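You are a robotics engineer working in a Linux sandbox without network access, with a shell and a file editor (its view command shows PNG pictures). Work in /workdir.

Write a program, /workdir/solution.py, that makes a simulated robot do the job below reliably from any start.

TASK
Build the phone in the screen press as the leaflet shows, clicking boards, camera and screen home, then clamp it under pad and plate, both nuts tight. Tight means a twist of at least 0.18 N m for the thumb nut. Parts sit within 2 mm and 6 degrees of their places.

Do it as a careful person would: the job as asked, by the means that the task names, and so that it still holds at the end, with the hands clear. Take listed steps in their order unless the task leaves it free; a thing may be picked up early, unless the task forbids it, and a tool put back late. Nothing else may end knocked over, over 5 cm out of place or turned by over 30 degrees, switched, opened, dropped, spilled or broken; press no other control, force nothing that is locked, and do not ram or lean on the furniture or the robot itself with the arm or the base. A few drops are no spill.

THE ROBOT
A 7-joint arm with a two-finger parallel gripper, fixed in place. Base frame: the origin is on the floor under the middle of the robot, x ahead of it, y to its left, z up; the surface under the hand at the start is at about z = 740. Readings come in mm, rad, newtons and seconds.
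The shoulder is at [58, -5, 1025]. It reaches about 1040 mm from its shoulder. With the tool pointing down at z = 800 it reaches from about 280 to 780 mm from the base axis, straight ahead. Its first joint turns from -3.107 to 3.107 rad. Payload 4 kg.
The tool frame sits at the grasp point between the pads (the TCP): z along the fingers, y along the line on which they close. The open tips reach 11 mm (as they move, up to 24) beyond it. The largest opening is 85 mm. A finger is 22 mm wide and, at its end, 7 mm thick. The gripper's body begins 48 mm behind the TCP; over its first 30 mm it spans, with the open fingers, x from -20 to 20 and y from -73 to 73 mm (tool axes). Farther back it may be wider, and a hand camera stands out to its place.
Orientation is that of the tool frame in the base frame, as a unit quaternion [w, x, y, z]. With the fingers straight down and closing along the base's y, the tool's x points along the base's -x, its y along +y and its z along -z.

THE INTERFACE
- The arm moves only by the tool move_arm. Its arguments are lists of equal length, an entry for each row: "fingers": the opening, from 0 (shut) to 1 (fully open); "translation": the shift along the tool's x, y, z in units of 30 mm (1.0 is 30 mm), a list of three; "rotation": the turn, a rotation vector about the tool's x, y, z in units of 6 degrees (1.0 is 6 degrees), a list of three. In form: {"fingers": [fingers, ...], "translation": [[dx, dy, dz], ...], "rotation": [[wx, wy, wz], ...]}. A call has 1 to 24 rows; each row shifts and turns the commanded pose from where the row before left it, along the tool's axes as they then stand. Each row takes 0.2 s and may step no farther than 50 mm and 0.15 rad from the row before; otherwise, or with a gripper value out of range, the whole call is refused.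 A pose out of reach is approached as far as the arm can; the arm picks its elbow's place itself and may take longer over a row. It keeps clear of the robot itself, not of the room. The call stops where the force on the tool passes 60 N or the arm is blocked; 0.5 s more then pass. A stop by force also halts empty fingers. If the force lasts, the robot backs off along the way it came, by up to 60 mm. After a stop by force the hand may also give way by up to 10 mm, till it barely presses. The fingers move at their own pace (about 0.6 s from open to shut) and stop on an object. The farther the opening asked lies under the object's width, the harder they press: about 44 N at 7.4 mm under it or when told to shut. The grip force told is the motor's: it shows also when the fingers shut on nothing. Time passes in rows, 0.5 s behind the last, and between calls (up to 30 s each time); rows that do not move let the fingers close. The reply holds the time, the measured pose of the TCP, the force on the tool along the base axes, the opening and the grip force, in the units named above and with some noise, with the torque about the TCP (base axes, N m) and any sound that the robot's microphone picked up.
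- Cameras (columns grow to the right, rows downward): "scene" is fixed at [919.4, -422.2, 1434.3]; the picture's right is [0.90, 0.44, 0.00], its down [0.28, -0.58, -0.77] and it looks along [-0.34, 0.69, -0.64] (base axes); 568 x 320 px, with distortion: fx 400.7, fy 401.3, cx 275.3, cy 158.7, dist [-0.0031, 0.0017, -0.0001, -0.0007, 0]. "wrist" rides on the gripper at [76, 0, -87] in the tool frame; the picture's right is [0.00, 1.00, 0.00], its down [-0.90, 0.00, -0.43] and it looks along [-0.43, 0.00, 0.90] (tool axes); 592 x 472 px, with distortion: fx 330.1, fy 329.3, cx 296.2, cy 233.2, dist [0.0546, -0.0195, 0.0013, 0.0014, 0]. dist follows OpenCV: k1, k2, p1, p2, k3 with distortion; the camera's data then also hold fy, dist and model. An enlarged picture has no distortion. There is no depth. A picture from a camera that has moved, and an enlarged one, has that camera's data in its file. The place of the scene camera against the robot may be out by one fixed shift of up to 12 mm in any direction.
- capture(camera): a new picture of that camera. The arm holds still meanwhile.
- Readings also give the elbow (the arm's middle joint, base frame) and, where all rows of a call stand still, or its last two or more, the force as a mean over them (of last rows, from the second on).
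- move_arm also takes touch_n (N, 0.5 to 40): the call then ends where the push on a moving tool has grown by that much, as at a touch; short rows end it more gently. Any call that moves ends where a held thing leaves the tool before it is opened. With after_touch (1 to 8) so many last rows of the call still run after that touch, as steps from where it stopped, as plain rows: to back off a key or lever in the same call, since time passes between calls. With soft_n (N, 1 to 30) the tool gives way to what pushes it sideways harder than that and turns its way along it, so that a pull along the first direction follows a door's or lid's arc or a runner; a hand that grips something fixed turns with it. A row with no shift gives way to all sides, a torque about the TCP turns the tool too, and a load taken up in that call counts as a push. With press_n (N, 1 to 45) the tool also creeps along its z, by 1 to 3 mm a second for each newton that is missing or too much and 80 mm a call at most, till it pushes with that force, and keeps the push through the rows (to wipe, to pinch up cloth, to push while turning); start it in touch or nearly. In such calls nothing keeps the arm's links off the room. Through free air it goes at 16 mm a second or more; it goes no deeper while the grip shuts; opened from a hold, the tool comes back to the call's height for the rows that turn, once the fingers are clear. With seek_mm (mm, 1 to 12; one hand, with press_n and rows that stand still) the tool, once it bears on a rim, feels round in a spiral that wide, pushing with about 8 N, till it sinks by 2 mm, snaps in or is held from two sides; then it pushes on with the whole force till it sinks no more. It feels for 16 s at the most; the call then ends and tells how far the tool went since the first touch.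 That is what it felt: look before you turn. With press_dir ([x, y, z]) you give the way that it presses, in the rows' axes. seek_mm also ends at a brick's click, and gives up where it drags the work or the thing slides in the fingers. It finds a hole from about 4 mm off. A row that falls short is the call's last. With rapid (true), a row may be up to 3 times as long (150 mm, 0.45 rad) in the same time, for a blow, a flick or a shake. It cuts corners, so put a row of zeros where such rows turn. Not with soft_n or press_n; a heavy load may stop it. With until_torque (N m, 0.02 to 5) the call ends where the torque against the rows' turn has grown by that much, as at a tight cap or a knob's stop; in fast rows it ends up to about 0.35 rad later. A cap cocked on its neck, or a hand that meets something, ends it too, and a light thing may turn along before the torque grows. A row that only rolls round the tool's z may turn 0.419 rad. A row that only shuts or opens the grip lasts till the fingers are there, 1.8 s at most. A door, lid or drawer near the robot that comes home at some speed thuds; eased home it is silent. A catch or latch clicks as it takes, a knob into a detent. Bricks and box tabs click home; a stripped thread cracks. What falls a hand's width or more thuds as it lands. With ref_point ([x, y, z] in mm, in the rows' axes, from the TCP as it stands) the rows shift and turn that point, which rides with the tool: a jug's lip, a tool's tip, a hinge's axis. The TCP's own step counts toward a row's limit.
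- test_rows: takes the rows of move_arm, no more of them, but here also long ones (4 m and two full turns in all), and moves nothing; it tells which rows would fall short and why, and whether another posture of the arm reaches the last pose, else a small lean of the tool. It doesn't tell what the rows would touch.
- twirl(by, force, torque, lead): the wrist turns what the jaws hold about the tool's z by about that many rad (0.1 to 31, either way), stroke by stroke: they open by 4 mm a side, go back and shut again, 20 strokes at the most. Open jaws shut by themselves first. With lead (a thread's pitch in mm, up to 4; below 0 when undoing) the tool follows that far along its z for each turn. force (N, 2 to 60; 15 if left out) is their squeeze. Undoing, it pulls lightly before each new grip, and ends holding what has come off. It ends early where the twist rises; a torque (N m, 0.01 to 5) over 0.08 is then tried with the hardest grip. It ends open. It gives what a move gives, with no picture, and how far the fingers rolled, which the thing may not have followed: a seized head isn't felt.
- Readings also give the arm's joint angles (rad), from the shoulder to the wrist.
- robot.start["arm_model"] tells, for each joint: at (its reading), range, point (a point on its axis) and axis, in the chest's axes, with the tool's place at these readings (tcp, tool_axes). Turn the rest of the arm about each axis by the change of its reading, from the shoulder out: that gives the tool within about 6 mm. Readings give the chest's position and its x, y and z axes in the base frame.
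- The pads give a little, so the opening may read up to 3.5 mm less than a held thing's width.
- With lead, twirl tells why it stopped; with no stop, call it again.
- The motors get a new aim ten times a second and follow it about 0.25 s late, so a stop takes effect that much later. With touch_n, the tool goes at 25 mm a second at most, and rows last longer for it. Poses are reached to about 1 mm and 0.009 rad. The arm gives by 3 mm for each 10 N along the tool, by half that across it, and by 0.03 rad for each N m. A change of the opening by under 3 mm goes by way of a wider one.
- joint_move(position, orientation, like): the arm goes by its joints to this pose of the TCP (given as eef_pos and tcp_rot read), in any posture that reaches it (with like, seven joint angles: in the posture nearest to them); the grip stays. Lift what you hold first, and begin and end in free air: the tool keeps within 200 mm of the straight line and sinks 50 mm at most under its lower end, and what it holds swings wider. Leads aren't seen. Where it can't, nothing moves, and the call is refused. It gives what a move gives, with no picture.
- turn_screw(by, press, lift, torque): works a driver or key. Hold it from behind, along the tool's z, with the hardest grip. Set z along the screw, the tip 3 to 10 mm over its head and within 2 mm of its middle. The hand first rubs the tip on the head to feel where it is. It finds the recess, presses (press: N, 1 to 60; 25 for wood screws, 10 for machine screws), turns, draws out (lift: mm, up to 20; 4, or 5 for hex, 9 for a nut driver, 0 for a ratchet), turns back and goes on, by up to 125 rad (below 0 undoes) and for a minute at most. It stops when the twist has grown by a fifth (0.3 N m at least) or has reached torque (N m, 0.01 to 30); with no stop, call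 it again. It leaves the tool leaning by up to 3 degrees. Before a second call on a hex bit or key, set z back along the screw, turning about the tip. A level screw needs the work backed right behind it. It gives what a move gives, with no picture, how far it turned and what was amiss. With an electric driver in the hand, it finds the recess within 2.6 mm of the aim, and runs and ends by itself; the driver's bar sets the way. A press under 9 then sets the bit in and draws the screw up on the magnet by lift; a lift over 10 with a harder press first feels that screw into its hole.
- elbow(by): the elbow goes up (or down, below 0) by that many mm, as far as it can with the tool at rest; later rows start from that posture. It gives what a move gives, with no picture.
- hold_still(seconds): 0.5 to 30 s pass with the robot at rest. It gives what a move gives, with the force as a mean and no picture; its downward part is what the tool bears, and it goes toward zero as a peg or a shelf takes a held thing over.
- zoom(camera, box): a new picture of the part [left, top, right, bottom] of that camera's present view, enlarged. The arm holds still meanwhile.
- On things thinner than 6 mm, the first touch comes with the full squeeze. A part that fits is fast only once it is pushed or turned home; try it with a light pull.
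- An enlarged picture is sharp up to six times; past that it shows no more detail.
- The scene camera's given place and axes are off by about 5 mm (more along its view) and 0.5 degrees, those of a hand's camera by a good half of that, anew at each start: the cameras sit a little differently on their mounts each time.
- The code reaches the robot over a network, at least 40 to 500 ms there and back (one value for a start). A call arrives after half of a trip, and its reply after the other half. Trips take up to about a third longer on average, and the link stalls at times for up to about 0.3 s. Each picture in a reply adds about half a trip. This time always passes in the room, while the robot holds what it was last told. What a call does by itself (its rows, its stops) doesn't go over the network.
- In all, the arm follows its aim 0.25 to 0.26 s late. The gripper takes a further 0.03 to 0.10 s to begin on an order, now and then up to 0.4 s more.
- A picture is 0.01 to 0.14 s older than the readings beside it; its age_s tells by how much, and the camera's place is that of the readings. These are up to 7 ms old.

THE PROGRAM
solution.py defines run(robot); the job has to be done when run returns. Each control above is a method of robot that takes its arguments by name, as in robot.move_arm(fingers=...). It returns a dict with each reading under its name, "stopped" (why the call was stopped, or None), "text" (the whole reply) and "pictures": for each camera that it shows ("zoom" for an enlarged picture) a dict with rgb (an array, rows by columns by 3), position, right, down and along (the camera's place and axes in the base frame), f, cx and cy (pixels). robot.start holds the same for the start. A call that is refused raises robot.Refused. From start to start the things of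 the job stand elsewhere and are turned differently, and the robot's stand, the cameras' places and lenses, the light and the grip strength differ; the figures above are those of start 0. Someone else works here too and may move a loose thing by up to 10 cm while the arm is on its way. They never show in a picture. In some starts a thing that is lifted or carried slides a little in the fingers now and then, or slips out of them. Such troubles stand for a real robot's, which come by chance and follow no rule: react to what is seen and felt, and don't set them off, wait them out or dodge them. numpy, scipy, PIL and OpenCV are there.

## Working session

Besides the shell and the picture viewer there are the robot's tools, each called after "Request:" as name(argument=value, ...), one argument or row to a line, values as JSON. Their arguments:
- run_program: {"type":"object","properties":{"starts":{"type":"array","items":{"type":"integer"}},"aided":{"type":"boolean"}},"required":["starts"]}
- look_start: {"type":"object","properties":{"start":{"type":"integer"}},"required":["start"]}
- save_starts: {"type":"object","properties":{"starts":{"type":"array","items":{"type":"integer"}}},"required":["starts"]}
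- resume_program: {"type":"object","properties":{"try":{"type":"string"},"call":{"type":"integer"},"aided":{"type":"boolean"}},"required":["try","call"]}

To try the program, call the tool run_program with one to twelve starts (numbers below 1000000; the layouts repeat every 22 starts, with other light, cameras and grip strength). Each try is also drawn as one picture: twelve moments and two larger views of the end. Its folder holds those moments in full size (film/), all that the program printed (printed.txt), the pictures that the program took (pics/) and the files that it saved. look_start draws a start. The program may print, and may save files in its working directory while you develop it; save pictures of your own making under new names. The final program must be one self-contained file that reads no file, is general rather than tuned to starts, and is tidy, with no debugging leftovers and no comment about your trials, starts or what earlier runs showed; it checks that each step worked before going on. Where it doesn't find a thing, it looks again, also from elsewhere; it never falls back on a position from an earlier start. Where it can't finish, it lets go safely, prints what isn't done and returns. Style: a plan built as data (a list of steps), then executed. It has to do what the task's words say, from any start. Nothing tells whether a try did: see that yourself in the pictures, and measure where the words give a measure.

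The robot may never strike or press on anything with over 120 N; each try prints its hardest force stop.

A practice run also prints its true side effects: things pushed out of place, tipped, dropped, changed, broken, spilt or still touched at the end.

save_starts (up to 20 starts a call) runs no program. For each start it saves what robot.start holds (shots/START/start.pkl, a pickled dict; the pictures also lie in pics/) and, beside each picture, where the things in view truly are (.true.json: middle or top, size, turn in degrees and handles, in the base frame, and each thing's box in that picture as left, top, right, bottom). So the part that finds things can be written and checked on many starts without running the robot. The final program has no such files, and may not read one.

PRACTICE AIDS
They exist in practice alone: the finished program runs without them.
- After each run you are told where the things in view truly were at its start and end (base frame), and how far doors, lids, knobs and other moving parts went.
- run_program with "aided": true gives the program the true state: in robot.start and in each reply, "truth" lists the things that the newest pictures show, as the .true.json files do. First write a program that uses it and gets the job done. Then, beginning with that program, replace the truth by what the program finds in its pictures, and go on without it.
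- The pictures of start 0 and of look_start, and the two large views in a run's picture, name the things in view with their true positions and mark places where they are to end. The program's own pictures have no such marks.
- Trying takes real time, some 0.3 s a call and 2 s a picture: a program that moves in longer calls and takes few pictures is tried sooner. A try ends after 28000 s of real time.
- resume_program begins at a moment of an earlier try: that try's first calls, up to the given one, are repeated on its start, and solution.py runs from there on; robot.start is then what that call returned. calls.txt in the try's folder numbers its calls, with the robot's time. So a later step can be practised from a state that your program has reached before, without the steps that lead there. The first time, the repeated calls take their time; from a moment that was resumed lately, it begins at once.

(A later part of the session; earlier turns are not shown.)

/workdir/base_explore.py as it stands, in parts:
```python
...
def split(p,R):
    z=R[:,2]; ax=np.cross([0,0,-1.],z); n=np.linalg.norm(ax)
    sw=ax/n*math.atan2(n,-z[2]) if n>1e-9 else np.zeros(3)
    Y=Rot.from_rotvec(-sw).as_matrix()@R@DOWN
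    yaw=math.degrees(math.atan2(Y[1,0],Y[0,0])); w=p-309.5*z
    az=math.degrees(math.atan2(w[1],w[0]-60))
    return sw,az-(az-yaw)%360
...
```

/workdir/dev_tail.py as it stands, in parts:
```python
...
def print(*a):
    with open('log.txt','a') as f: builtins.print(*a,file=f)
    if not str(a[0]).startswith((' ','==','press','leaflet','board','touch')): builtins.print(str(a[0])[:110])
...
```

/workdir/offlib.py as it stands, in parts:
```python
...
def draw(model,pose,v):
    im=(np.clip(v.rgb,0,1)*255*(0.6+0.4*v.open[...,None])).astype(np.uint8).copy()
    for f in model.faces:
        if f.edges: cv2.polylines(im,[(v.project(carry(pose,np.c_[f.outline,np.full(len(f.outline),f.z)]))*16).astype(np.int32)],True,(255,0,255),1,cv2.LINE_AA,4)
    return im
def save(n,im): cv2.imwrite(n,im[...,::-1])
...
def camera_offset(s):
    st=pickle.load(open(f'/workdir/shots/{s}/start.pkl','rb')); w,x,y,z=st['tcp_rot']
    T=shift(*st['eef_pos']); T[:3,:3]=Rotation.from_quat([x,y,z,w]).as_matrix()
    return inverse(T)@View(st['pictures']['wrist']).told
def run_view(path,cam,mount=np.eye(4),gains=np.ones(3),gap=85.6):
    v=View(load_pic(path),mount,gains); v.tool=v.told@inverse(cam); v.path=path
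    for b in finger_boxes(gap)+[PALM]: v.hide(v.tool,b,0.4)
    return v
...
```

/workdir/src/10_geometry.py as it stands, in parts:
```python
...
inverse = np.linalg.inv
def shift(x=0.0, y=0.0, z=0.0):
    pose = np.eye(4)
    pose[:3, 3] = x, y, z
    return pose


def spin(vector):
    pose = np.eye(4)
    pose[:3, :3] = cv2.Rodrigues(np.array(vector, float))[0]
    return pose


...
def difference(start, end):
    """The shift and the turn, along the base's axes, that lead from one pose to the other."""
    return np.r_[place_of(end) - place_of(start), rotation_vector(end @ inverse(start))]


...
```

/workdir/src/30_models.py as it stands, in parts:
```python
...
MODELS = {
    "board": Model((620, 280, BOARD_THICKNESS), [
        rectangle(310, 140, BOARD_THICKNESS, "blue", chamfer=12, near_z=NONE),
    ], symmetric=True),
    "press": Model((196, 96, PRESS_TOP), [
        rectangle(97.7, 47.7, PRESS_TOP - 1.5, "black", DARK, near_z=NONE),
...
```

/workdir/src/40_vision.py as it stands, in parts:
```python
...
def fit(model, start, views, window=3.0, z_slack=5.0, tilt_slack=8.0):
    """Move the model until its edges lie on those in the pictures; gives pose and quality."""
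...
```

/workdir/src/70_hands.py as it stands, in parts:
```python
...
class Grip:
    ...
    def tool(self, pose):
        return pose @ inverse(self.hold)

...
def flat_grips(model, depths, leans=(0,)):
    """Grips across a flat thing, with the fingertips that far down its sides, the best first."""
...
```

```bash
cd /workdir; cat src/10_geometry.py src/20_arm.py; cat dev_tail.py x_stress.py
```

```text
"""Build a phone in the screen press and clamp it under pad and plate.

Lengths are in mm and poses are 4x4 matrices in the base frame. The press, the
job board and every part have their x along the phone, toward its camera end,
their y away from the robot and their origin in the middle of their underside.
"""
import copy
import itertools
import math
import re
from dataclasses import dataclass, replace

import cv2
import numpy as np
from scipy.optimize import least_squares
from scipy.spatial.transform import Rotation


class Trouble(Exception):
    """A step did not work out."""


# ------------------------------------------------------------------ geometry

X, Y, Z = np.eye(3)
inverse = np.linalg.inv


def shift(x=0.0, y=0.0, z=0.0):
    pose = np.eye(4)
    pose[:3, 3] = x, y, z
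    return pose


def spin(vector):
    pose = np.eye(4)
    pose[:3, :3] = cv2.Rodrigues(np.array(vector, float))[0]
    return pose


def turn(axis, degrees):
    return spin(np.asarray(axis, float) * math.radians(degrees))


def carry(pose, points):
    return np.asarray(points, float) @ pose[:3, :3].T + pose[:3, 3]


def place_of(pose):
    return pose[:3, 3].copy()


def rotation_vector(pose):
    return Rotation.from_matrix(pose[:3, :3]).as_rotvec()


def difference(start, end):
    """The shift and the turn, along the base's axes, that lead from one pose to the other."""
    return np.r_[place_of(end) - place_of(start), rotation_vector(end @ inverse(start))]


def nudged(pose, step):
    return shift(*(place_of(pose) + step[:3])) @ spin(step[3:]) @ shift(*-place_of(pose)) @ pose


def angle_between(first, second):
    return math.degrees(np.linalg.norm(rotation_vector(inverse(first) @ second)))


def tilt_of(pose):
    return math.degrees(math.acos(np.clip(pose[2, 2], -1, 1)))


def swing_and_yaw(pose):
    """Split an orientation into a turn about the vertical and a later swing."""
    axis = np.cross(Z, pose[:3, 2])
    size = np.linalg.norm(axis)
    swing = axis / size * math.atan2(size, pose[2, 2]) if size > 1e-9 else np.zeros(3)
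    return swing, heading_of((spin(-swing) @ pose)[:, 0])


def yaw_of(pose):
    return swing_and_yaw(pose)[1]


def heading_of(vector):
    return math.degrees(math.atan2(vector[1], vector[0]))


def level_pose(place, yaw):
    return shift(*place) @ turn(Z, yaw)


def wrap(degrees, period=360):
    return (degrees + period / 2) % period - period / 2


def unit(vectors):
    return vectors / np.maximum(np.linalg.norm(vectors, axis=-1, keepdims=True), 1e-9)


def flat(vector):
    return vector * np.array([1.0, 1.0, 0.0])


def spaced(low, high, step):
    return np.linspace(low, high, max(2, math.ceil((high - low) / step) + 1))


def corners(xs, ys, zs):
    return np.array(list(itertools.product(xs, ys, zs)), float)


FLIP = turn(Y, 180)


def pointing_down(yaw):
    return turn(Z, yaw) @ FLIP


class Relief:
    """The heights of everything on the bench, as the top faces of boxes."""

    def __init__(self, floor, boxes):
        """Each box is the pose of its top face's middle with half its length and width."""
        self.floor = floor
        self.poses = np.array([pose for pose, _ in boxes]).reshape(-1, 4, 4)
        self.halves = np.array([half for _, half in boxes], float).reshape(-1, 2)

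    def heights(self, points, margin=0.0):
        if not len(self.poses):
            return np.full(len(points), self.floor)
        origin, axes = self.poses[:, :3, 3], self.poses[:, :3, :3]
        dx = points[:, 0, None] - origin[:, 0]
        dy = points[:, 1, None] - origin[:, 1]
        dz = -(dx * axes[:, 0, 2] + dy * axes[:, 1, 2]) / axes[:, 2, 2]
        inside, margin = True, np.reshape(margin, (-1, 1))
        for k in range(2):
            along = dx * axes[:, 0, k] + dy * axes[:, 1, k] + dz * axes[:, 2, k]
            inside = inside & (abs(along) < self.halves[:, k] + margin / axes[:, 2, 2] ** k)
        slope = np.hypot(axes[:, 0, 2], axes[:, 1, 2]) / axes[:, 2, 2]
        return np.where(inside, origin[:, 2] + dz + margin * slope, self.floor).max(axis=1, initial=self.floor)

    def clearance(self, points, margin=0.0):
        return float((points[:, 2] - self.heights(points, margin)).min())


# ----------------------------------------------------------------------- arm

FULL_GAP = 85.0
PAD_HALF_WIDTH = 11.0
PAD_THICKNESS = 7.0
ARM_STIFFNESS = 1.6
SPLAY = 0.25
THREAD_PITCH = 1.0


def tip_depth(gap):
    """How far the fingertips reach beyond the TCP; they swing on an arc."""
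    return math.sqrt(55.0 ** 2 - (gap / 2 - 6.5) ** 2) - 30.85


def finger_boxes(gap):
    """Pads, their backs and their links, as x, y and z ranges in the tool frame."""
    tip, inner = tip_depth(gap), gap / 2
    one_side = [
        (PAD_HALF_WIDTH, (inner, inner + PAD_THICKNESS), (tip - 38, tip)),
        (8, (inner + PAD_THICKNESS, inner + 14), (tip - 38, tip - 9)),
        (18, (inner, inner + 20), (tip - 60, tip - 38)),
        (12, (inner + 20, min(inner + 55, 75)), (-75, tip - 46)),
    ]
    return [((-half, half), sorted((side * near, side * far)), heights)
            for half, (near, far), heights in one_side for side in (1, -1)]


def finger_tips(gap):
    return np.vstack([corners(spaced(*xs, 4), spaced(*ys, 4), (zs[1], zs[1] - 6)) for xs, ys, zs in finger_boxes(gap)[:2]])


PALM = ((-20, 20), (-73, 73), (-78, -48))
BODY_BOXES = [
    PALM,
    ((-40, 40), (-40, 40), (-340, -70)),
    ((55, 100), (-18, 18), (-120, -76)),
    ((35, 78), (-50, 50), (-165, -125)),
    ((-60, -35), (-20, 20), (-110, -55)),
]


def box_skin(box, step):
    grid = corners(*(spaced(low, high, step) for low, high in box))
    on_face = [np.isclose(grid[:, k], end) for k in range(3) for end in box[k]]
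    return grid[np.any(on_face, axis=0)]


BODY_POINTS = np.vstack([box_skin(box, 24) for box in BODY_BOXES])


def hand_points(gap):
    """Points all over the hand, each with the sideways margin that it needs."""
    boxes = finger_boxes(gap)
    groups = [(finger_tips(gap), 0.0),
              (np.vstack([box_skin(box, 8) for box in boxes[:4]]), 0.0),
              (np.vstack([box_skin(box, 13) for box in boxes[4:]]), 5.0),
              (BODY_POINTS, 11.0)]
    return (np.vstack([points for points, _ in groups]),
            np.concatenate([np.full(len(points), margin) for points, margin in groups]))


class Arm:
    """Moves the tool and keeps track of its commanded and measured pose."""

    def __init__(self, robot):
        self.robot = robot
        model = robot.start["arm_model"]
        joints = np.array(model["point"]) + robot.start["chest position"]
        tcp = np.array(model["tcp"]) + robot.start["chest position"]
        self.shoulder = np.r_[joints[0, :2], joints[1, 2]]
        self.links = np.linalg.norm(np.diff([joints[1], joints[3], joints[5], tcp], axis=0), axis=1)
        self.opening = FULL_GAP
        self.dice = np.random.default_rng(0)
        self.snaps = self.pops = 0
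        self.read(robot.start)
        self.aim = self.pose

    def read(self, reply):
        w, x, y, z = reply["tcp_rot"]
        self.pose = shift(*reply["eef_pos"])
        self.pose[:3, :3] = Rotation.from_quat([x, y, z, w]).as_matrix()
        self.gap = reply["finger_gap"]
        self.grip = reply["finger_force"]
        self.joints = np.array(reply["joint angles"])
        self.force = np.array(reply.get("mean force", reply["contact_force"]))
        self.listen(reply)
        return reply

    def listen(self, reply):
        """Count the clips that are heard to take and to let go."""
        heard = " ".join(re.findall(r"heard: (.*)", reply["text"]))
        self.snaps += heard.count("snap")
        self.pops += heard.count("pop")

    def posture(self, pose, near=None):
        """Joint angles with the elbow up, or None if the pose is out of reach."""
        upper, fore, hand = self.links
        wrist = place_of(pose) - hand * pose[:3, 2] - self.shoulder
        span = np.linalg.norm(wrist)
        if not 290 < span < upper + fore - 4:
            return None
        heading = math.atan2(wrist[1], wrist[0])
        lean = math.acos(wrist[2] / span) - math.acos((upper ** 2 + span ** 2 - fore ** 2) / (2 * upper * span))
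        bend = math.pi - math.acos((upper ** 2 + fore ** 2 - span ** 2) / (2 * upper * fore))
        rest = (spin(Z * heading) @ spin(Y * (lean + bend))).T @ pose @ turn(Z, 180)
        angles = np.array([-math.atan2(rest[1, 2], rest[0, 2]), math.acos(np.clip(rest[2, 2], -1, 1)),
                           -math.atan2(rest[2, 1], -rest[2, 0])])
        choices = np.array([angles, angles * (1, -1, 1) + (math.pi, 0, math.pi)])
        middle = np.zeros(3) if near is None else near[4:]
        choices = middle + wrap(choices - middle, 2 * math.pi)
        cost = abs(choices - middle) @ ((1, 0, 0) if near is None else (1, 1, 1))
        return np.r_[-heading, lean, 0, bend, choices[cost.argmin()]]

    @staticmethod
    def within_limits(joints, spare=0.0):
        """The wrist also has to stay bent downward, or it would wind itself up."""
        return (joints is not None and joints[5] * math.cos(joints[4]) > 0.2
                and bool(np.all(abs(joints[4:]) < np.array([2.9, 2.0, 2.95]) - spare)))

    def reaches(self, pose, lift=45.0):
        postures = [self.posture(shift(z=height) @ pose) for height in (0, lift)]
        return all(self.within_limits(joints, (0, 0.02, 0.15)) for joints in postures)

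    def course(self, start, goal, bow):
        """Poses along a line that bows toward the robot, turning the way round that the wrist allows."""
        swing0, yaw0 = swing_and_yaw(start @ FLIP)
        swing1, yaw1 = swing_and_yaw(goal @ FLIP)
        short = wrap(yaw1 - yaw0)
        inward = -unit(flat(place_of(start) + place_of(goal)))
        options = []
        for twist in (short, short - math.copysign(360, short)):
            angle = math.hypot(math.radians(twist), np.linalg.norm(swing1 - swing0))
            distance = np.linalg.norm(place_of(goal) - place_of(start)) + 4 * bow
            count = max(1, math.ceil(max(distance / 12, angle / 0.065)))
            poses = [shift(*(place_of(start) * (1 - u) + place_of(goal) * u + 4 * u * (1 - u) * bow * inward))
                     @ spin(swing0 * (1 - u) + swing1 * u) @ pointing_down(yaw0 + twist * u)
                     for u in np.linspace(0, 1, count + 1)]
            joints, strain = self.joints, 0.0
            for pose in poses:
                found = self.posture(pose, joints)
                joints = joints if found is None else found
                strain += max(0.0, abs(joints[6]) - 2.95)
            options.append((strain + 1e-3 * abs(twist), poses))
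        return min(options, key=lambda option: option[0])[1]

    def follow(self, poses, rest=0, **options):
        """Send one row per pose, then `rest` rows that stand still."""
        poses = list(poses) + [poses[-1]] * rest
        for first in range(0, len(poses), 24):
            batch = [self.aim] + poses[first:first + 24]
            steps = [inverse(a) @ b for a, b in zip(batch, batch[1:])]
            reply = self.read(self.robot.move_arm(
                fingers=[self.opening / FULL_GAP] * len(steps),
                translation=[(place_of(step) / 30).tolist() for step in steps],
                rotation=[(np.degrees(rotation_vector(step)) / 6).tolist() for step in steps],
                **options))
            self.aim = batch[-1]
            if reply["stopped"] or "out of reach" in reply["text"] or "press_n" in options:
                self.resume_from(batch[0], batch[-1], reply)
                break
        return reply

    def resume_from(self, start, goal, reply):
        """Where the commanded pose lies after a call that was cut short."""
        if "on the row's line" in (reply["stopped"] or "") and angle_between(start, goal) < 0.5:
            line = unit(place_of(goal) - place_of(start))
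            self.aim = shift(*(line * (line @ (place_of(self.pose) - place_of(start))))) @ start
        else:
            self.aim = self.pose

    def line(self, goal, step=20.0, rest=0, **options):
        """A short straight move."""
        change = inverse(self.aim) @ goal
        count = max(1, math.ceil(max(np.linalg.norm(place_of(change)) / step, angle_between(self.aim, goal) / 6)))
        poses = [self.aim @ shift(*(place_of(change) * u)) @ spin(rotation_vector(change) * u)
                 for u in np.arange(1, count + 1) / count]
        return self.follow(poses, rest, **options)

    def rise(self, height, **options):
        return self.line(shift(z=height) @ self.aim, **options)

    def travel(self, goal, relief, load=None, headroom=10.0):
        """Go up, across and down, with hand and load clear of everything."""
        points, margins = hand_points(self.gap)
        margins = margins + 6
        if load is not None:
            points, margins = np.vstack([points, load]), np.r_[margins, np.full(len(load), 8.0)]
        ways = []
        for bow in (0, 70, 160):
            course = self.course(self.aim, goal, bow)
            lacks = np.array([headroom - relief.clearance(carry(pose, points), margins) for pose in course])
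            heights = np.array([pose[2, 3] for pose in course])
            cruise = (heights + lacks).max() if lacks.max() > 0 else 0.0
            across = [shift(z=max(0.0, cruise - height)) @ pose for pose, height in zip(course, heights)]
            faults = np.mean([not self.within_limits(self.posture(pose), (0, 0, -9)) for pose in across[1:]])
            ways.append((faults, course, across))
            if not faults:
                break
        _, course, across = min(ways, key=lambda way: way[0])
        pace = 3 if angle_between(across[0], across[1]) < 2.6 else 2
        reply = self.follow(self.climb(course[0], across[0]) + across[:0:-pace][::-1]
                            + self.climb(across[-1], course[-1]), rest=2)
        if reply["stopped"] or np.linalg.norm(place_of(self.pose) - place_of(goal)) > 8:
            raise Trouble("the arm was stopped on its way: " + (reply["stopped"] or "out of reach"))
        self.aim = nudged(self.aim, 0.3 * difference(self.aim, self.pose))

    @staticmethod
    def climb(start, goal):
        rise = goal[2, 3] - start[2, 3]
        if abs(rise) < 0.1:
            return []
        count = math.ceil(abs(rise) / 20)
        return [start] + [shift(z=rise * (k + 1) / count) @ start for k in range(count)] + [goal]

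    def settle(self, goal, across=0.3, upright=0.45, tries=30):
        """Creep onto a pose. The joints move in small steps, so the aim is varied till one fits."""
        outward = unit(flat(place_of(goal) - self.shoulder))
        axes = np.array([np.cross(Z, outward), outward, Z])
        tip = Z * tip_depth(self.gap)
        offset, roll = np.zeros(3), np.zeros(3)
        for attempt in range(tries):
            self.line(nudged(goal, np.r_[offset @ axes, roll[[1, 0, 2]] * (1, 1, 0) @ axes]))
            miss = axes @ (carry(self.pose, tip) - carry(goal, tip))
            off = abs(miss) > np.array([across, across, upright]) * (1 + attempt / tries)
            if not off.any():
                break
            off[1:] = off[1:].any()
            lag = axes @ (place_of(self.pose) - place_of(self.aim))
            self.aim = shift(*(off * lag * np.where(abs(lag) > 1.2, 0.7, 1 / min(attempt + 3, 6)) @ axes)) @ self.aim
            offset[off] = self.dice.uniform(-0.2, 0.2, off.sum())
            roll[off] = self.dice.uniform(-0.004, 0.004, off.sum())

    def set_gap(self, opening):
        self.opening = float(np.clip(opening, 0, FULL_GAP))
        return self.follow([self.aim], rest=2)

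    def open_clear(self, relief):
        """Rise until the fingers can open wide, and open them."""
        hands = [hand_points(gap) for gap in np.linspace(self.gap, FULL_GAP, 6)]
        lack = 6 - min(relief.clearance(carry(self.aim, points), margins + 4) for points, margins in hands)
        if lack > 0:
            self.rise(min(lack, 60))
        self.set_gap(FULL_GAP)

    def rest_force(self):
        self.follow([self.aim], rest=2)
        return self.force

    def tip(self):
        return carry(self.pose, Z * tip_depth(self.gap))

    def touch_down(self, depth, force=3.5):
        """Go down until something is felt; tells whether it was."""
        return bool(self.rise(-depth, step=40, touch_n=force)["stopped"])

    def bear(self, force, rest_force):
        """Push down with that force, easing off sideways so that the work is not dragged."""
        inward = unit(flat(self.shoulder - place_of(self.pose)))
        for _ in range(10):
            push = self.force - rest_force
            if push[2] > 0.9 * force:
                break
            down = min(max((force - push[2]) / ARM_STIFFNESS, 0.8), 5.0)
            aside = np.clip(flat(push) / (3 * ARM_STIFFNESS), -1, 1) + inward * down * SPLAY
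            self.line(shift(*(aside - Z * down)) @ self.aim, rest=2)

    def back_off(self, height):
        """Come away upward from a push, by the way in which the arm springs back."""
        self.line(shift(z=0.5) @ shift(*(place_of(self.pose) - place_of(self.aim))) @ self.aim)
        self.rise(height)

    def twirl(self, angle):
        """Run a nut down by that angle; tells whether it ran freely all the way."""
        while angle > 0.3:
            reply = self.read(self.robot.twirl(by=min(angle, 31), force=20, lead=THREAD_PITCH, torque=0.08))
            note('   twirl', angle, brief(reply))
            self.aim, self.opening = self.pose, min(self.gap, FULL_GAP)
            if "stopped" in reply["text"] or reply["fingers rolled"] < 0.2:
                return False
            angle -= reply["fingers rolled"]
        return True

    def wring(self, limit):
        """Turn what is gripped by 60 degrees or to that twist; gives the greatest twist and how far the jaws were forced."""
        twists, gaps = [0.0], [self.gap]
        while len(twists) <= 8 and twists[-1] < limit:
            reply = self.follow([self.aim @ turn(Z, 7.5) @ shift(z=THREAD_PITCH * 7.5 / 360)], rest=2)
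            twists.append(reply["wrist_torque"][2])
            gaps.append(self.gap)
        note('   wring', np.array(twists[1:]), np.array(gaps).round(1), self.snaps, self.pops)
        return max(twists), max(gaps - np.minimum.accumulate(gaps))




# ---- dev
import traceback
NAMES={'phone housing':'housing','card reader':'card reader','loudspeaker':'speaker','vibration motor':'motor','phone battery':'battery','foam pad':'pad','pressure plate':'plate','main board':'main board','charging board':'charging board','selfie camera':'camera','new screen':'screen','thumb nut':'nut','screen press':'press','blue job board':'board'}
np.set_printoptions(precision=2,suppress=True,linewidth=170)
DEV=dict(truth=[],time=0,calls=0,pics=0)
import builtins
def print(*a):
    with open('log.txt','a') as f: builtins.print(*a,file=f)
    if not str(a[0]).startswith((' ','==','press','leaflet','board','touch')): builtins.print(str(a[0])[:110])
def note(*a): print(*[round(float(x),2) if isinstance(x,(float,np.floating)) else x for x in a])
def desc(pose): return f"{place_of(pose)} yaw {yaw_of(pose):.1f} tilt {tilt_of(pose):.1f}"
def brief(r):
    keys=('time','eef_pos','tcp_rot','contact_force','wrist_torque','finger_gap','finger_force','joint angles','elbow','chest','mean force','truth','joints allow')
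    return ' | '.join(l for l in r['text'].split('\n') if l and not l.startswith(keys))[:300]
def clock(): return f"t={DEV['time']:.0f} calls={DEV['calls']} pics={DEV['pics']}"
def against_truth(thing,pose):
    T=[t for t in DEV['truth'] if NAMES.get(t['name'])==thing.name.rstrip(' 12')]
    if not T: return f'at {thing.model.middle(pose).round(1)} tilt {tilt_of(pose):.0f}'
    m=thing.model.middle(pose); t=min(T,key=lambda t:np.linalg.norm(m-t['centre']))
    return f"err {(m-t['centre']).round(1)} yaw {0 if 'nut' in thing.name else wrap(yaw_of(pose)-t['yaw'],180 if thing.model.symmetric else 360):.0f} tilt {tilt_of(pose):.0f}/{t['tilt']}"
class Spy:
    def __init__(s,r): s.r=r; s.start=r.start; s.Refused=r.Refused
    def __getattr__(s,n):
        def call(**k):
            o=getattr(s.r,n)(**k); DEV['calls']+=1; DEV['time']=o.get('time',DEV['time'])
            DEV['now']=o.get('truth',[])
            if n in('zoom','capture'): DEV['truth']=o.get('truth',[]); DEV['pics']+=1
            b=brief(o)
            if n=='move_arm' and ('heard' in b or o['stopped'] and 'touch_n' not in k or 'left' in b or 'reach' in b): print('    !',DEV['calls'],b)
            return o
        return call
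_run=run
def run(robot):
    _run(Spy(robot)); print(clock())

# ---- experiment: roll parts over, let go of them on the way, record how they look
import pickle
_follow=Arm.follow
def follow(self,poses,rest=0,**o):
    if DEV.get('drop') is not None and len(poses)>5:
        u=DEV.pop('drop'); k=max(int(u*len(poses)),2); first=max(k-4,0)
        if first: _follow(self,poses[:first])
        DEV['drop_row']=(k-first-1)
        r=_follow(self,poses[first:k+2],rest=1)
        self.opening=min(self.opening+16,85); print('    ! let go in row',k,'of',len(poses),'z',round(poses[k][2,3]-746))
        return dict(r,stopped='dropped on purpose')
    return _follow(self,poses,rest,**o)
Arm.follow=follow
class Dropper:
    def __init__(s,r): s.r=r; s.start=r.start; s.Refused=r.Refused
    def __getattr__(s,n):
        def call(**k):
            if n=='move_arm' and DEV.get('drop_row') is not None:
                j=DEV.pop('drop_row'); k['fingers']=[f if i<j else min(f+16/85,1) for i,f in enumerate(k['fingers'])]
            return getattr(s.r,n)(**k)
        return call

_bring=Hands.bring
def bring(self,target,height):
    far=np.linalg.norm(flat(place_of(target)-self.held.middle))>60
    DEV['drop']=DEV['dice'].uniform(0.3,0.97) if far and DEV['left'] and DEV['dice'].random()<0.3 else None
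    DEV['left']-=DEV['drop'] is not None
    try: _bring(self,target,height)
    finally: DEV['drop']=None
Hands.bring=bring
def run(robot):
    DEV['dice']=np.random.default_rng(int(robot.start['pictures']['wrist']['rgb'].sum())); DEV['left']=5
    _run(Dropper(Spy(robot))); print(clock())
```

```bash
cd /workdir; ls runs | tail -30; ls runs/026_start119; cat > t_gauge.py <<'E'
import re,glob,sys,numpy as np,collections
D=collections.defaultdict(list)
for run in sys.argv[1:]:
  for d in sorted(glob.glob(f'runs/{run}_start*')):
    import os
    f=d+'/log.txt' if os.path.exists(d+'/log.txt') else d+'/printed.txt'
    name=None
    for l in open(f):
        m=re.match(r'\s+pick (.*) q ',l)
        if m: name=m.group(1)
        m=re.match(r'\s+gauge q (\S+) \[(.*?)\] (.*)',l)
        if m: D[name.rstrip(' 12')].append((float(m.group(1)),np.array(m.group(2).split(),float),m.group(3),d[5:]))
for n,v in D.items():
    q=np.array([a[0] for a in v]); o=np.array([a[1] for a in v])
    print(n,len(v),'q med %.2f p10 %.2f'%(np.median(q),np.percentile(q,10)),'median',np.median(o,axis=0).round(2))
    for a in v:
        if np.abs(a[1][:2]-np.median(o,axis=0)[:2]).max()>1.1 or a[0]<0.4: print('     ',a[3],a[0],a[1],a[2])
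E
python t_gauge.py 022 024 025 026 028
```

```text
024_start70
024_start71
024_start72
024_start73
024_start74
024_start75
025_start88
025_start89
025_start90
025_start91
025_start92
025_start93
025_start94
025_start95
025_start96
025_start97
026_start110
026_start111
026_start112
026_start113
026_start114
026_start115
026_start116
026_start117
026_start118
026_start119
027_start0
027_start1
028_start0
028_start3
calls.txt
film.png
log.txt
printed.txt
solution.py
housing 38 q med 0.84 p10 0.77 median [ 0.37 -0.24  0.02 -0.03  0.02  0.02]
      024_start74 0.79 [-0.86  0.3  -0.02  0.03 -0.42 -0.19] err [ 0.7  0.4 -0.3] yaw 0 tilt 0/0
      026_start110 0.89 [-0.78 -0.35  0.49 -0.28  0.02  0.15] err [ 0.6  0.1 -0.2] yaw -0 tilt 1/0
      026_start112 0.83 [-1.31  0.02 -0.58  0.14  0.21  0.1 ] err [ 0.4 -0.1  0.1] yaw -0 tilt 0/0
      026_start116 0.82 [-1.24  0.01  0.27  0.54 -0.41  0.11] err [ 0.5 -0.2 -0.3] yaw 0 tilt 1/1
      026_start119 0.8 [-0.8  -0.69 -0.22 -0.   -0.25  0.14] err [-0.6 -0.6 -0.1] yaw -0 tilt 0/0
      028_start3 0.92 [-0.97 -0.45 -0.06 -0.05  0.12  0.01] err [ 0.5 -0.2 -0.1] yaw -0 tilt 0/0
main board 30 q med 0.71 p10 0.64 median [ 0.06  0.08 -0.05 -0.2  -0.62 -0.22]
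      025_start95 0.72 [ 1.37 -0.42 -0.1  -0.48 -0.43 -0.32] err [-1.3 -0.1  0.3] yaw 0 tilt 1/0
      026_start112 0.71 [-1.44  0.28 -0.43 -0.08 -0.75 -0.23] err [ 1.  -0.7 -0. ] yaw 0 tilt 1/0
      026_start116 0.7 [-1.15  0.31  0.38  0.21 -0.44  0.02] err [-0.1 -0.1  0.1] yaw 0 tilt 1/1
      026_start118 0.68 [-1.11  0.13  0.2  -0.44 -0.44 -0.54] err [ 0.9 -0.4 -0.2] yaw 0 tilt 1/0
card reader 32 q med 0.85 p10 0.76 median [-0.44  0.04  0.05 -0.02  0.36  0.15]
      024_start68 0.89 [0.92 0.21 0.14 0.11 0.62 0.49] err [-0.9 -1.2 -0.8] yaw -0 tilt 1/1
      024_start73 0.85 [1.2  0.11 0.12 0.03 0.61 0.16] err [-0.1  0.5  0.2] yaw -0 tilt 1/0
      024_start74 0.86 [-1.88  0.47 -0.01 -0.12  0.33  0.53] err [-0.1 -1.  -1.5] yaw -1 tilt 0/2
      024_start75 0.75 [-1.57 -0.11  0.09  0.08 -0.93 -0.6 ] err [-2.  -1.5 -1.5] yaw -1 tilt 1/5
      025_start88 0.86 [-1.65  0.16 -0.02 -0.12  0.21  0.85] err [-0.7 -1.5 -1.6] yaw -1 tilt 0/1
      025_start95 0.81 [ 0.68 -0.53  0.31 -0.06  0.89 -0.14] err [-1.3 -0.8 -1. ] yaw -0 tilt 1/2
      026_start110 0.66 [-2.23 -0.2   0.52 -0.11 -0.88  1.2 ] err [-0.6 -1.2 -1.7] yaw -0 tilt 1/5
      026_start116 0.84 [-1.94  0.28  0.14 -0.02 -0.2  -0.3 ] err [ 0.3 -0.6 -1.1] yaw -1 tilt 0/1
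      028_start3 0.47 [-3.77 -0.35  0.2   0.09  0.02  0.54] err [-1.9 -3.4 -1.3] yaw -1 tilt 0/1
camera 31 q med 0.80 p10 0.66 median [-0.32  0.01  0.02  0.04  0.07 -0.49]
      024_start67 0.73 [-1.98 -0.04  0.02 -0.15 -0.19  0.36] err [-0.4 -0.7 -1.2] yaw -0 tilt 0/2
      024_start75 0.84 [ 1.03 -0.06 -0.18 -0.   -0.07 -0.19] err [-0.8 -0.5  0.2] yaw -0 tilt 0/0
      025_start90 0.85 [-1.54  0.04 -0.1  -0.1  -0.02 -0.35] err [-0.3 -0.  -0.7] yaw 0 tilt 0/1
      025_start95 0.86 [ 1.15 -0.54  0.2  -0.04  0.07 -0.39] err [-1.4 -0.3 -1.5] yaw 0 tilt 0/0
      026_start111 0.95 [ 1.08 -0.01 -0.07 -0.14  0.07 -0.18] err [-0.5  1.  -0.4] yaw 0 tilt 0/0
      026_start112 0.77 [-1.73  0.19 -0.06  0.17 -0.24 -0.27] err [-0.4 -0.5 -1. ] yaw 1 tilt 0/1
      026_start117 0.8 [ 0.91 -0.1  -0.02  0.05  0.42 -1.17] err [-0.3 -0.1  0.3] yaw 1 tilt 0/1
charging board 28 q med 0.78 p10 0.62 median [-0.52  0.08  0.06 -0.02 -0.7  -0.02]
      024_start69 0.83 [ 0.6   0.36  0.09 -0.03 -0.73 -0.03] err [-1.  -0.5 -0.7] yaw -0 tilt 1/0
      024_start73 0.38 [ 0.52  0.13  0.16  0.15 -1.12  0.46] err [ 0.1 -0.2 -0.2] yaw -0 tilt 1/0
      025_start92 0.81 [ 0.72  0.28  0.43  0.01 -0.68 -0.25] err [-0.4  0.3 -0.3] yaw 0 tilt 1/0
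      025_start95 0.45 [ 0.61 -0.58 -0.33 -0.18  0.87 -0.46] err [-0.2 -1.  -1.7] yaw 0 tilt 1/5
      026_start111 0.79 [ 0.87 -0.03  0.04 -0.01 -0.67 -0.23] err [-0.8  0.6 -0.9] yaw 0 tilt 1/0
      026_start113 0.77 [ 0.71  0.32 -0.24  0.07 -0.41  0.14] err [ 0.2 -0.4 -0.5] yaw -0 tilt 1/0
motor 25 q med 0.84 p10 0.71 median [-0.05  0.03  0.    0.05  0.2  -0.12]
      024_start67 0.87 [-1.62 -0.04  0.04  0.01  0.07 -0.59] err [-0.3 -0.5 -1.1] yaw 1 tilt 0/0
      024_start74 0.85 [-1.76  0.47 -0.1   0.13 -0.   -0.24] err [ 0.5 -0.4 -0.2] yaw 0 tilt 0/0
      025_start89 0.68 [-1.22 -0.52  0.29  0.22  0.54 -0.02] err [-0.9 -1.8 -1.1] yaw 1 tilt 1/4
      026_start110 0.67 [-2.69 -0.23  0.7   0.11 -0.05 -0.52] err [-0.7 -0.9 -1.1] yaw 0 tilt 0/6
      026_start118 0.75 [-1.28  0.03 -0.04  0.07  0.27 -0.12] err [-0.5 -0.5 -0.9] yaw 0 tilt 0/0
speaker 30 q med 0.64 p10 0.56 median [-0.18  0.01  0.05  0.   -0.04  0.06]
      024_start66 0.69 [-1.39  0.12  0.35 -0.06  0.09  0.07] err [-0.1 -0.9 -0.8] yaw -0 tilt 0/0
      024_start69 0.64 [ 0.96  0.35  0.45  0.07 -0.15  0.38] err [-1.  -0.4 -0.8] yaw -0 tilt 0/0
      024_start74 0.69 [-2.01  0.48  0.19  0.42 -0.48 -0.54] err [-0.3 -1.  -1.4] yaw 1 tilt 1/2
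      025_start89 0.57 [ 0.14 -2.49 -0.28  0.01  0.19 -0.09] err [-0.9  0.3 -0.1] yaw -0 tilt 0/0
      026_start111 0.66 [ 1.01  0.03  0.28 -0.05 -0.12 -0.35] err [-0.7 -0.4 -0.3] yaw 0 tilt 0/1
      026_start119 0.62 [-0.04 -2.51 -0.17 -0.3  -0.09  0.61] err [-1.5  0.  -0.3] yaw 0 tilt 0/1
      026_start119 0.66 [ 0.22 -2.55 -0.03 -0.37 -0.07  0.15] err [-1.7 -0.4 -0.5] yaw -0 tilt 0/1
battery 26 q med 0.81 p10 0.70 median [ 0.08  0.02  0.08 -0.07  0.03 -0.02]
screen 27 q med 0.64 p10 0.51 median [-0.05  0.1   0.09 -0.09  0.04  0.  ]
      026_start114 0.61 [-1.55  0.41  0.15 -0.86  0.14 -0.18] err [-0.2 -0.7  0.4] yaw 0 tilt 1/1
      026_start118 0.72 [-1.17  0.12  0.23  0.5  -0.2  -0.12] err [ 0.3 -0.2  0.2] yaw 0 tilt 1/1
pad 31 q med 0.90 p10 0.78 median [-0.38 -0.05  0.04  0.05 -0.12  0.03]
      024_start68 0.92 [ 1.2   0.27  0.41  0.13 -1.13  0.34] err [-0.5 -0.6 -0.6] yaw -0 tilt 1/2
      024_start73 0.81 [-1.63 -0.14  0.98 -0.37  0.8   0.04] err [-1.6  1.3 -0.4] yaw 0 tilt 1/0
      024_start75 0.97 [ 0.93 -0.05  0.04 -0.26 -0.12  0.16] err [-0.9 -0.5  0.2] yaw -0 tilt 0/1
      025_start92 0.84 [ 1.54  0.43 -0.14 -0.11 -1.1  -0.29] err [ 1.1 -1.7 -0.4] yaw 0 tilt 1/0
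      025_start92 0.84 [ 1.09  0.22 -0.03 -0.19 -0.16  0.03] err [-0.2  0.3 -0.2] yaw 0 tilt 0/0
      026_start111 0.91 [ 1.29 -0.08  0.04  0.12 -0.03 -0.  ] err [ 0.3 -0.  -0.1] yaw 0 tilt 0/0
      026_start111 0.9 [ 0.93 -0.08  0.45  0.05 -0.05 -0.06] err [-0.7  0.7 -0.6] yaw 0 tilt 0/0
      026_start118 0.76 [-1.68 -0.31 -0.2   0.03  0.93 -0.39] err [ 0.2 -0.2  0.3] yaw 0 tilt 1/0
plate 30 q med 0.92 p10 0.85 median [ 0.04 -0.11  0.01  0.38 -0.29  0.02]
      025_start90 0.92 [-1.21 -0.08 -0.03  0.41 -0.19  0.03] err [ 0.4 -0.  -0.5] yaw -0 tilt 0/0
      026_start111 0.92 [ 1.81 -0.08  0.2   0.01  0.05 -0.14] err [-0.6  0.1 -1. ] yaw 0 tilt 0/2
      026_start111 0.93 [ 1.24 -0.13  0.33  0.24 -0.21  0.21] err [-0.2  0.  -0.7] yaw 0 tilt 0/0
nut 58 q med 0.75 p10 0.68 median [ 0.02  0.08 -0.01 -0.02 -0.56 -0.01]
      022_start27 0.73 [ 1.46 -0.06  0.18 -0.19 -1.04  0.08] err [-0.5 -0.5  0.3] yaw 0 tilt 1/0
      024_start66 0.78 [-1.46  0.11  0.04  0.07 -0.49 -0.06] err [-0.4 -0.2 -0.5] yaw 0 tilt 1/0
      024_start67 0.73 [-1.82  0.03 -0.03 -0.39 -1.15  0.06] err [-0.6  0.1 -1. ] yaw 0 tilt 1/0
      024_start69 0.85 [2.85 0.34 0.24 0.26 0.47 0.05] err [1.2 1.5 2. ] yaw 0 tilt 1/1
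      024_start70 0.76 [-1.9  -0.74 -0.49 -0.06  0.12 -0.07] err [ 0.2 -0.8 -0.1] yaw 0 tilt 0/0
      024_start74 0.79 [-1.18  0.43  0.15  0.08 -0.62  0.04] err [ 0.5 -0.2 -0. ] yaw 0 tilt 0/0
      024_start75 0.7 [ 1.16  0.05 -0.26 -0.32 -0.44 -0.16] err [-0.1 -0.3  0.5] yaw 0 tilt 1/0
      025_start90 0.73 [-1.61  0.1  -0.11 -0.1  -0.65 -0.02] err [0.3 0.1 0.6] yaw 0 tilt 0/0
      025_start95 0.48 [ 1.51 -0.04  0.3  -0.17  0.3  -0.02] err [-1.  -0.9 -7. ] yaw 0 tilt 0/178
      025_start95 0.75 [ 1.24 -0.51  0.12 -0.02 -0.48 -0.03] err [-1.1 -0.4  0.2] yaw 0 tilt 1/1
      026_start110 0.66 [-1.68 -0.21  0.54  0.17 -1.15 -0.15] err [ 0.2 -0.5  0.2] yaw 0 tilt 1/1
      026_start116 0.8 [-2.18  0.21 -0.27 -0.07 -0.61  0.05] err [ 0.   0.1 -0.4] yaw 0 tilt 1/0
      026_start117 0.75 [ 1.36 -0.04  0.21 -0.22 -0.65 -0.03] err [-0.8 -0.2 -0.3] yaw 0 tilt 1/0
```

```bash
cd /workdir; cat offlib.py | head -80; cat py; cat ed.py; grep -n -B8 -A12 "gauge q 0.47" runs/028_start3/log.txt; head -8 runs/028_start3/log.txt; cat runs/028_start3/pics/574_zoom.json; ls runs/028_start3/pics | grep -E '^57'
```

```text
import glob,pickle
src=''.join(open(f).read() for f in sorted(glob.glob('/workdir/src/[1-9]*.py')))
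exec(compile(src,'src','exec'))
np.set_printoptions(precision=2,suppress=True,linewidth=170)
NAMES={'phone housing':'housing','card reader':'card reader','loudspeaker':'speaker','vibration motor':'motor','phone battery':'battery','foam pad':'pad','pressure plate':'plate','main board':'main board','charging board':'charging board','selfie camera':'camera','new screen':'screen','thumb nut':'nut','screen press':'press','blue job board':'board'}
def note(*a): print(*a)
def mkview(o,mount=np.eye(4),gains=np.ones(3)):
    v=View(list(o['pictures'].values())[0],mount,gains)
    for b in finger_boxes(o['gap'])+[PALM]: v.hide(o['tool'],b,1.5)
    return v
def draw(model,pose,v):
    im=(np.clip(v.rgb,0,1)*255*(0.6+0.4*v.open[...,None])).astype(np.uint8).copy()
    for f in model.faces:
        if f.edges: cv2.polylines(im,[(v.project(carry(pose,np.c_[f.outline,np.full(len(f.outline),f.z)]))*16).astype(np.int32)],True,(255,0,255),1,cv2.LINE_AA,4)
    return im
def save(n,im): cv2.imwrite(n,im[...,::-1])
def desc(model,pose): return f"{model.middle(pose)} yaw {swing_and_yaw(pose)[1]:.1f} tilt {tilt_of(pose):.1f}"
def edge_report(model,items,window=1.3,prior=1.0,minn=6):
    """items: (pose, view). per model edge: offset along the normal and height, for far and near sides"""
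    E=model.edges; acc={}
    for pose,v in items:
        t=trace_edges(model,pose,v,window)
        if not t: continue
        n=t['plane']@pose[:3,:3]
        for k,i in enumerate(t['index']):
            f=model.faces[int(E['face'][i])]
            nn=E['normal'][i]
            key=(int(E['face'][i]),(float(round(nn[0],1))+0,float(round(nn[1],1))+0) if len(f.outline)<=8 and len(f.outline)!=8 or f.outline.shape[0]==8 and max(abs(nn))>.99 else 'r',bool(t['facing'][k]))
            acc.setdefault(key,[]).append((n[k]@nn,n[k][2],t['miss'][k],t['weight'][k],E['point'][i]@nn))
    for key in sorted(acc,key=str):
        a=np.array(acc[key])
        if a[:,3].sum()<minn: continue
        st=robust_step(a[:,:2],a[:,2],a[:,3],0.25,np.array([.1,1/prior**2]),np.zeros(2))
        r=a[:,2]+a[:,:2]@st
        slope=a[:,1]/a[:,0]
        print(f"face {key[0]:2d} n {str(key[1]):12s} {'near' if key[2] else 'far ':4s} at {np.median(a[:,4]):7.2f} out {st[0]:5.2f} dz {st[1]:5.2f} n {a[:,3].sum():5.0f} mad {np.median(abs(r)):.2f} slope {slope.min():.2f}..{slope.max():.2f}")
def views005():
    L=pickle.load(open('runs/005_start0/log.pkl','rb')); c=np.load('corr0.npy'); out=[]
    for o in L:
        p,R=o['tool']; T=shift(*p); T[:3,:3]=R; o['tool']=T; o['gap']=85.6
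        out.append(mkview(o,shift(*c[:3])@spin(c[3:])))
    return out

def load010(s):
    L,truth,st=pickle.load(open(f'runs/010_start{s}/log.pkl','rb'))
    gains=white_balance([mkview(o) for o in L if o['tag']=='screen press'])
    vs=[mkview(o,gains=gains) for o in L if o['tag']=='screen press']
    t=[t for t in truth if t['name']=='screen press'][0]
    pose,mount=calibrate(MODELS['press'],shift(t['centre'][0],t['centre'][1],746)@turn(Z,-45),vs)
    return L,truth,st,pose,mount,gains
def load017(s):
    L,truth,st=pickle.load(open(f'runs/017_start{s}/log.pkl','rb'))
    gains=white_balance([mkview(o) for o in L])
    return [mkview(o,gains=gains) for o in L],truth,st

import json,os
from PIL import Image
def load_pic(path):
    d=json.load(open(path[:-4]+'.json')); d['rgb']=np.array(Image.open(path).convert('RGB')); return d
def camera_offset(s):
    st=pickle.load(open(f'/workdir/shots/{s}/start.pkl','rb')); w,x,y,z=st['tcp_rot']
    T=shift(*st['eef_pos']); T[:3,:3]=Rotation.from_quat([x,y,z,w]).as_matrix()
    return inverse(T)@View(st['pictures']['wrist']).told
def run_view(path,cam,mount=np.eye(4),gains=np.ones(3),gap=85.6):
    v=View(load_pic(path),mount,gains); v.tool=v.told@inverse(cam); v.path=path
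    for b in finger_boxes(gap)+[PALM]: v.hide(v.tool,b,0.4)
    return v
def truth_pose(t,model):
    return level_pose(np.array(t['centre'])-Z*model.size[2]/2,t['yaw'])
def first_phase(run,s):
    """calibration views, press z, and (name, pair of paths) for the first looks"""
    d=f'/workdir/runs/{run}_start{s}'; cam=camera_offset(s)
    L=open(d+'/printed.txt').read().split('== seat')[0].split('\n')
    zs=sorted(glob.glob(d+'/pics/*_zoom.png'),key=lambda p:int(os.path.basename(p).split('_')[0]))
    ws=sorted(glob.glob(d+'/pics/*_wrist.png'),key=lambda p:int(os.path.basename(p).split('_')[0]))
    gains=white_balance([View(load_pic(p)) for p in ws[-7:]])
    P=[l for l in L if l.startswith('press [')]; f=lambda l:[float(x) for x in re.findall(r'-?\d+\.\d*',l)]
    p0=f(P[0]); p1=f(P[1])
    looks=[re.match(r'  look (.*) q ',l)[1] for l in L if l.startswith('  look')]
    return dict(cam=cam,gains=gains,calib=zs[:6],press0=level_pose((p0[0],p0[1],p1[2]),p0[3]),line=P[1],
#!/bin/bash
cd /workdir; OMP_NUM_THREADS=1 OPENBLAS_NUM_THREADS=1 PYTHONPATH=/workdir:$PYTHONPATH exec python "$@"
def edit(p,*pairs):
    s=open(p).read()
    for a,b in pairs:
        if isinstance(a,tuple):
            i=s.index(a[0]); j=s.index(a[1],i) if a[1] else len(s); s=s[:i]+b+s[j:]
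        else:
            assert s.count(a)==1,(p,a,s.count(a)); s=s.replace(a,b)
    open(p,'w').write(s)
153-   push [-1.61  0.83  0.35] [0.28 0.37 7.92] 2
154-  review press q 0.72 [ 0.21 -0.34  0.    0.    0.    0.02]
155-   check camera q 0.82 [0.05 0.08]
156-== seat (card reader) t=783 calls=510 pics=146
157-  look card reader q 0.8 err [ 0.1 -0.7 -0. ] yaw -0 tilt 2/0 
158-       level q 0.77 dz -0.4 tilt 1.59 err [ 0.1 -0.9 -0.4] yaw 0 tilt 0/0
159-  pick card reader q 0.8 moved [-0.17 -0.03 -0.  ] skew 0.0 slant 0.0 cost 0.0
160-   closed 16.9 18.3 [-0.49 -0.    0.19] [ 0.11  0.13 -0.05]
161:   gauge q 0.47 [-3.77 -0.35  0.2   0.09  0.02  0.54] err [-1.9 -3.4 -1.3] yaw -1 tilt 0/1
162-   base housing q 0.88 [-0.17  0.09 -0.02] lack 3.1
163-   down [-0.14 -0.09  3.01] slack 3.7 [0.  1.7 1.2]
164-   touch [0.63 1.25 0.35] [ 0.57 -0.02  3.05] 2
165-   push [0.52 1.09 0.25] [1.16 0.65 7.58] 2
166-  review press q 0.6 [-0.07  0.12  0.    0.    0.    0.  ]
167-   check card reader q 0.66 [ 0.29 -0.33]
168-The phone is built and clamped.
169-t=835 calls=547 pics=153
== get bearings t=0 calls=0 pics=0
press [577.57 271.51 743.09] yaw -44.7 tilt 0.4 q 0.81 gains [1. 1. 1.]
leaflet [-21.7  284.84 135.01] yaw -14.3 tilt 60.4 (np.float64(219.05316322772507), 161.0)
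touch [766.14 766.04]
press [576.8  271.42 746.09] yaw -45.0 tilt 0.0 q 0.76 mount [ 0.7   0.13 -3.63] [-0.14 -0.26  0.28]
board [  0.32 -40.38  -6.  ] yaw -0.1 tilt 0.0 q 0.74
  look battery q 0.77 err [ 0.2 -1.   0.5] yaw 0 tilt 0/0 
       level q 0.31 dz -4.91 tilt 0.27 err [ 0.1 -0.4 -4.4] yaw 0 tilt 0/0
{"position": [669.8, 315.6, 890.0], "right": [0.7061, -0.7081, 0.0001], "down": [-0.6388, -0.6367, 0.432], "along": [-0.3058, -0.3051, -0.9019], "f": 1658.9, "cx": 292.1, "cy": -11.5, "age_s": 0.03}574_zoom.json
574_zoom.png
575_zoom.json
575_zoom.png
```

```bash
cd /workdir; cat > t_g2.py <<'E'
from offlib import *
cam=camera_offset(3)
mount=shift(0.7,0.13,-3.63)@spin(np.radians([-0.14,-0.26,0.28]))
v=run_view('runs/028_start3/pics/574_zoom.png',cam,mount,gap=16.9)
m=MODELS['card reader']
g=[g for g in flat_grips(m,(3.1,)) if g.width>16][0]
p0=v.tool@shift(-0.49,0,0.19)@g.hold
ims=[]
for a in (0,1.5,-1.5,3,-3,6,-6):
  for w in (2.0,1.2):
    st=shift(*(v.tool[:3,0]*a))@p0
    p,q=fit(m,st,[v],w,0.2,2.0)
    print(a,w,round(q,2),difference(inverse(v.tool)@p0,inverse(v.tool)@p)*(1,1,1,57,57,57))
    if (a,w) in((0,2.0),(-1.5,1.2)): ims.append(draw(m,p,v))
ims.append(draw(m,p0,v))
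save('v/m1.png',np.hstack(ims))
E
./py t_g2.py
```

```text
0 2.0 0.86 [-0.67 -0.31 -0.   -0.1   0.39  0.39]
0 1.2 0.85 [-0.64 -0.32 -0.   -0.08  0.45  0.32]
1.5 2.0 0.6 [ 2.27 -0.32 -0.   -0.03 -0.23  0.08]
1.5 1.2 0.61 [ 2.27 -0.32 -0.01 -0.03 -0.24  0.07]
-1.5 2.0 0.85 [-0.71 -0.31 -0.   -0.11  0.26  0.41]
-1.5 1.2 0.86 [-0.67 -0.31 -0.   -0.1   0.36  0.39]
3 2.0 0.24 [ 3.42 -0.3  -0.   -0.03 -0.09  0.65]
3 1.2 0.24 [ 3.43 -0.3  -0.   -0.02 -0.08  0.53]
-3 2.0 0.45 [-3.69 -0.33 -0.   -0.05 -0.05  0.48]
-3 1.2 0.45 [-3.68 -0.33 -0.   -0.04 -0.05  0.46]
6 2.0 0.21 [ 5.86 -0.34 -0.    0.01 -0.03 -0.33]
6 1.2 0.21 [ 5.85 -0.34 -0.    0.01 -0.03 -0.33]
-6 2.0 0.45 [-3.7  -0.33 -0.   -0.05 -0.1   0.51]
-6 1.2 0.23 [-4.87 -0.32 -0.    0.04  0.07 -0.2 ]
```

View /workdir/v/m1.png

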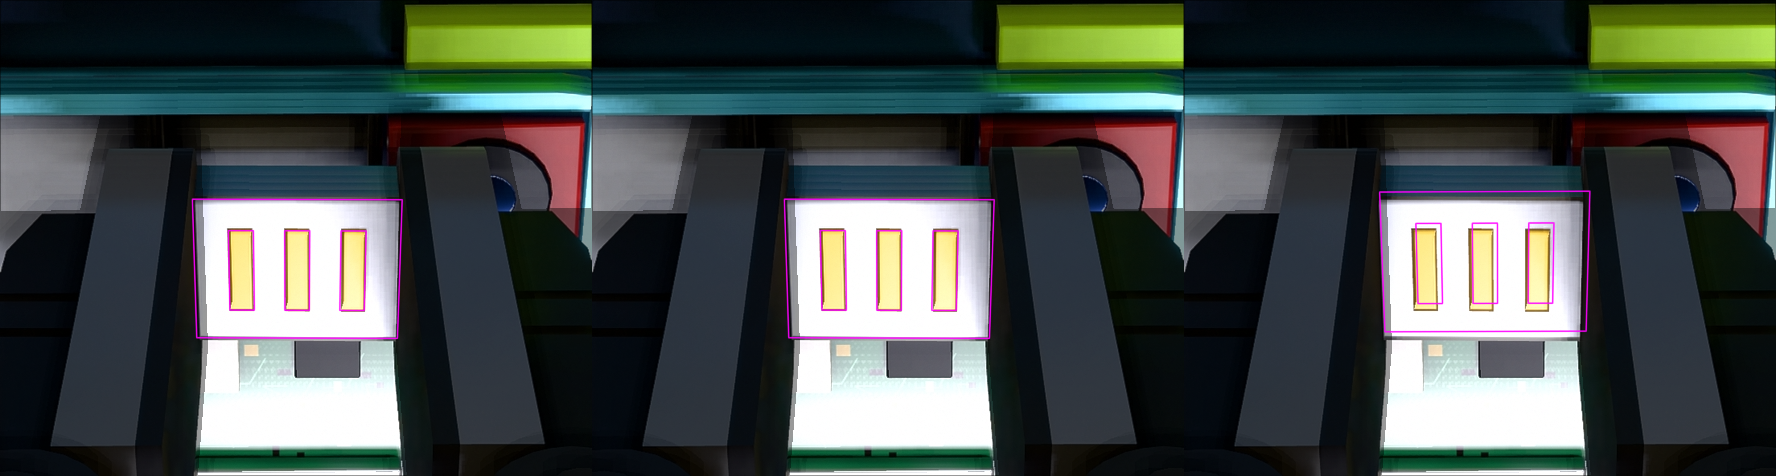

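```bash
cd /workdir; sed -n 1,3p runs/028_start3/calls.txt | cut -c1-300; grep -n -E "^ *(51[5-9]|52[0-9]|53[0-9])\b" runs/028_start3/calls.txt | cut -c1-200 | head -40; cat >> t_g2.py <<'E'
print()
for dz in (0,0.4,-0.4):
  print(dz,[(a,round(difference(inverse(v.tool)@p0,inverse(v.tool)@(r:=fit(m,shift(*(v.tool[:3,0]*a-Z*dz))@p0,[v],2.0,0.2,2.0))[0])[0],1),round(r[1],2)) for a in np.arange(-3,2.1,0.5).tolist()])
E
./py t_g2.py | tail -3 | sed 's/np.float64//g'
```

```text
1 1.3 s move_arm
2 1.6 s capture
3 4.4 s move_arm
515:515 791.6 s move_arm
516:516 793.4 s move_arm
517:517 793.7 s zoom
518:518 795.0 s move_arm
519:519 796.0 s move_arm
520:520 797.6 s move_arm
521:521 798.7 s move_arm
522:522 803.3 s move_arm
523:523 803.6 s zoom
524:524 804.0 s zoom
525:525 805.2 s move_arm
526:526 806.2 s move_arm
527:527 807.4 s move_arm
528:528 809.0 s move_arm
529:529 810.0 s move_arm
530:530 811.0 s move_arm
531:531 812.6 s move_arm
532:532 814.0 s move_arm
533:533 815.4 s move_arm
534:534 816.8 s move_arm
535:535 818.2 s move_arm
536:536 819.5 s move_arm
537:537 820.9 s move_arm
538:538 821.9 s move_arm
539:539 822.9 s move_arm
0 [(-3.0, (-3.7), 0.45), (-2.5, (-0.7), 0.85), (-2.0, (-0.7), 0.85), (-1.5, (-0.7), 0.85), (-1.0, (-0.7), 0.85), (-0.5, (-0.7), 0.85), (0.0, (-0.7), 0.86), (0.5, (-0.7), 0.86), (1.0, (-0.6), 0.84), (1.5, (2.3), 0.6), (2.0, (2.3), 0.6)]
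0.4 [(-3.0, (-1.0), 0.84), (-2.5, (-1.0), 0.84), (-2.0, (-1.0), 0.84), (-1.5, (-1.0), 0.84), (-1.0, (-1.0), 0.84), (-0.5, (-1.0), 0.84), (0.0, (-0.9), 0.84), (0.5, (-1.0), 0.84), (1.0, (2.0), 0.59), (1.5, (2.0), 0.59), (2.0, (2.0), 0.6)]
-0.4 [(-3.0, (-3.4), 0.46), (-2.5, (-0.4), 0.85), (-2.0, (-0.4), 0.85), (-1.5, (-0.4), 0.85), (-1.0, (-0.4), 0.85), (-0.5, (-0.4), 0.85), (0.0, (-0.4), 0.85), (0.5, (-0.4), 0.85), (1.0, (-0.4), 0.85), (1.5, (-0.4), 0.85), (2.0, (2.6), 0.61)]
```

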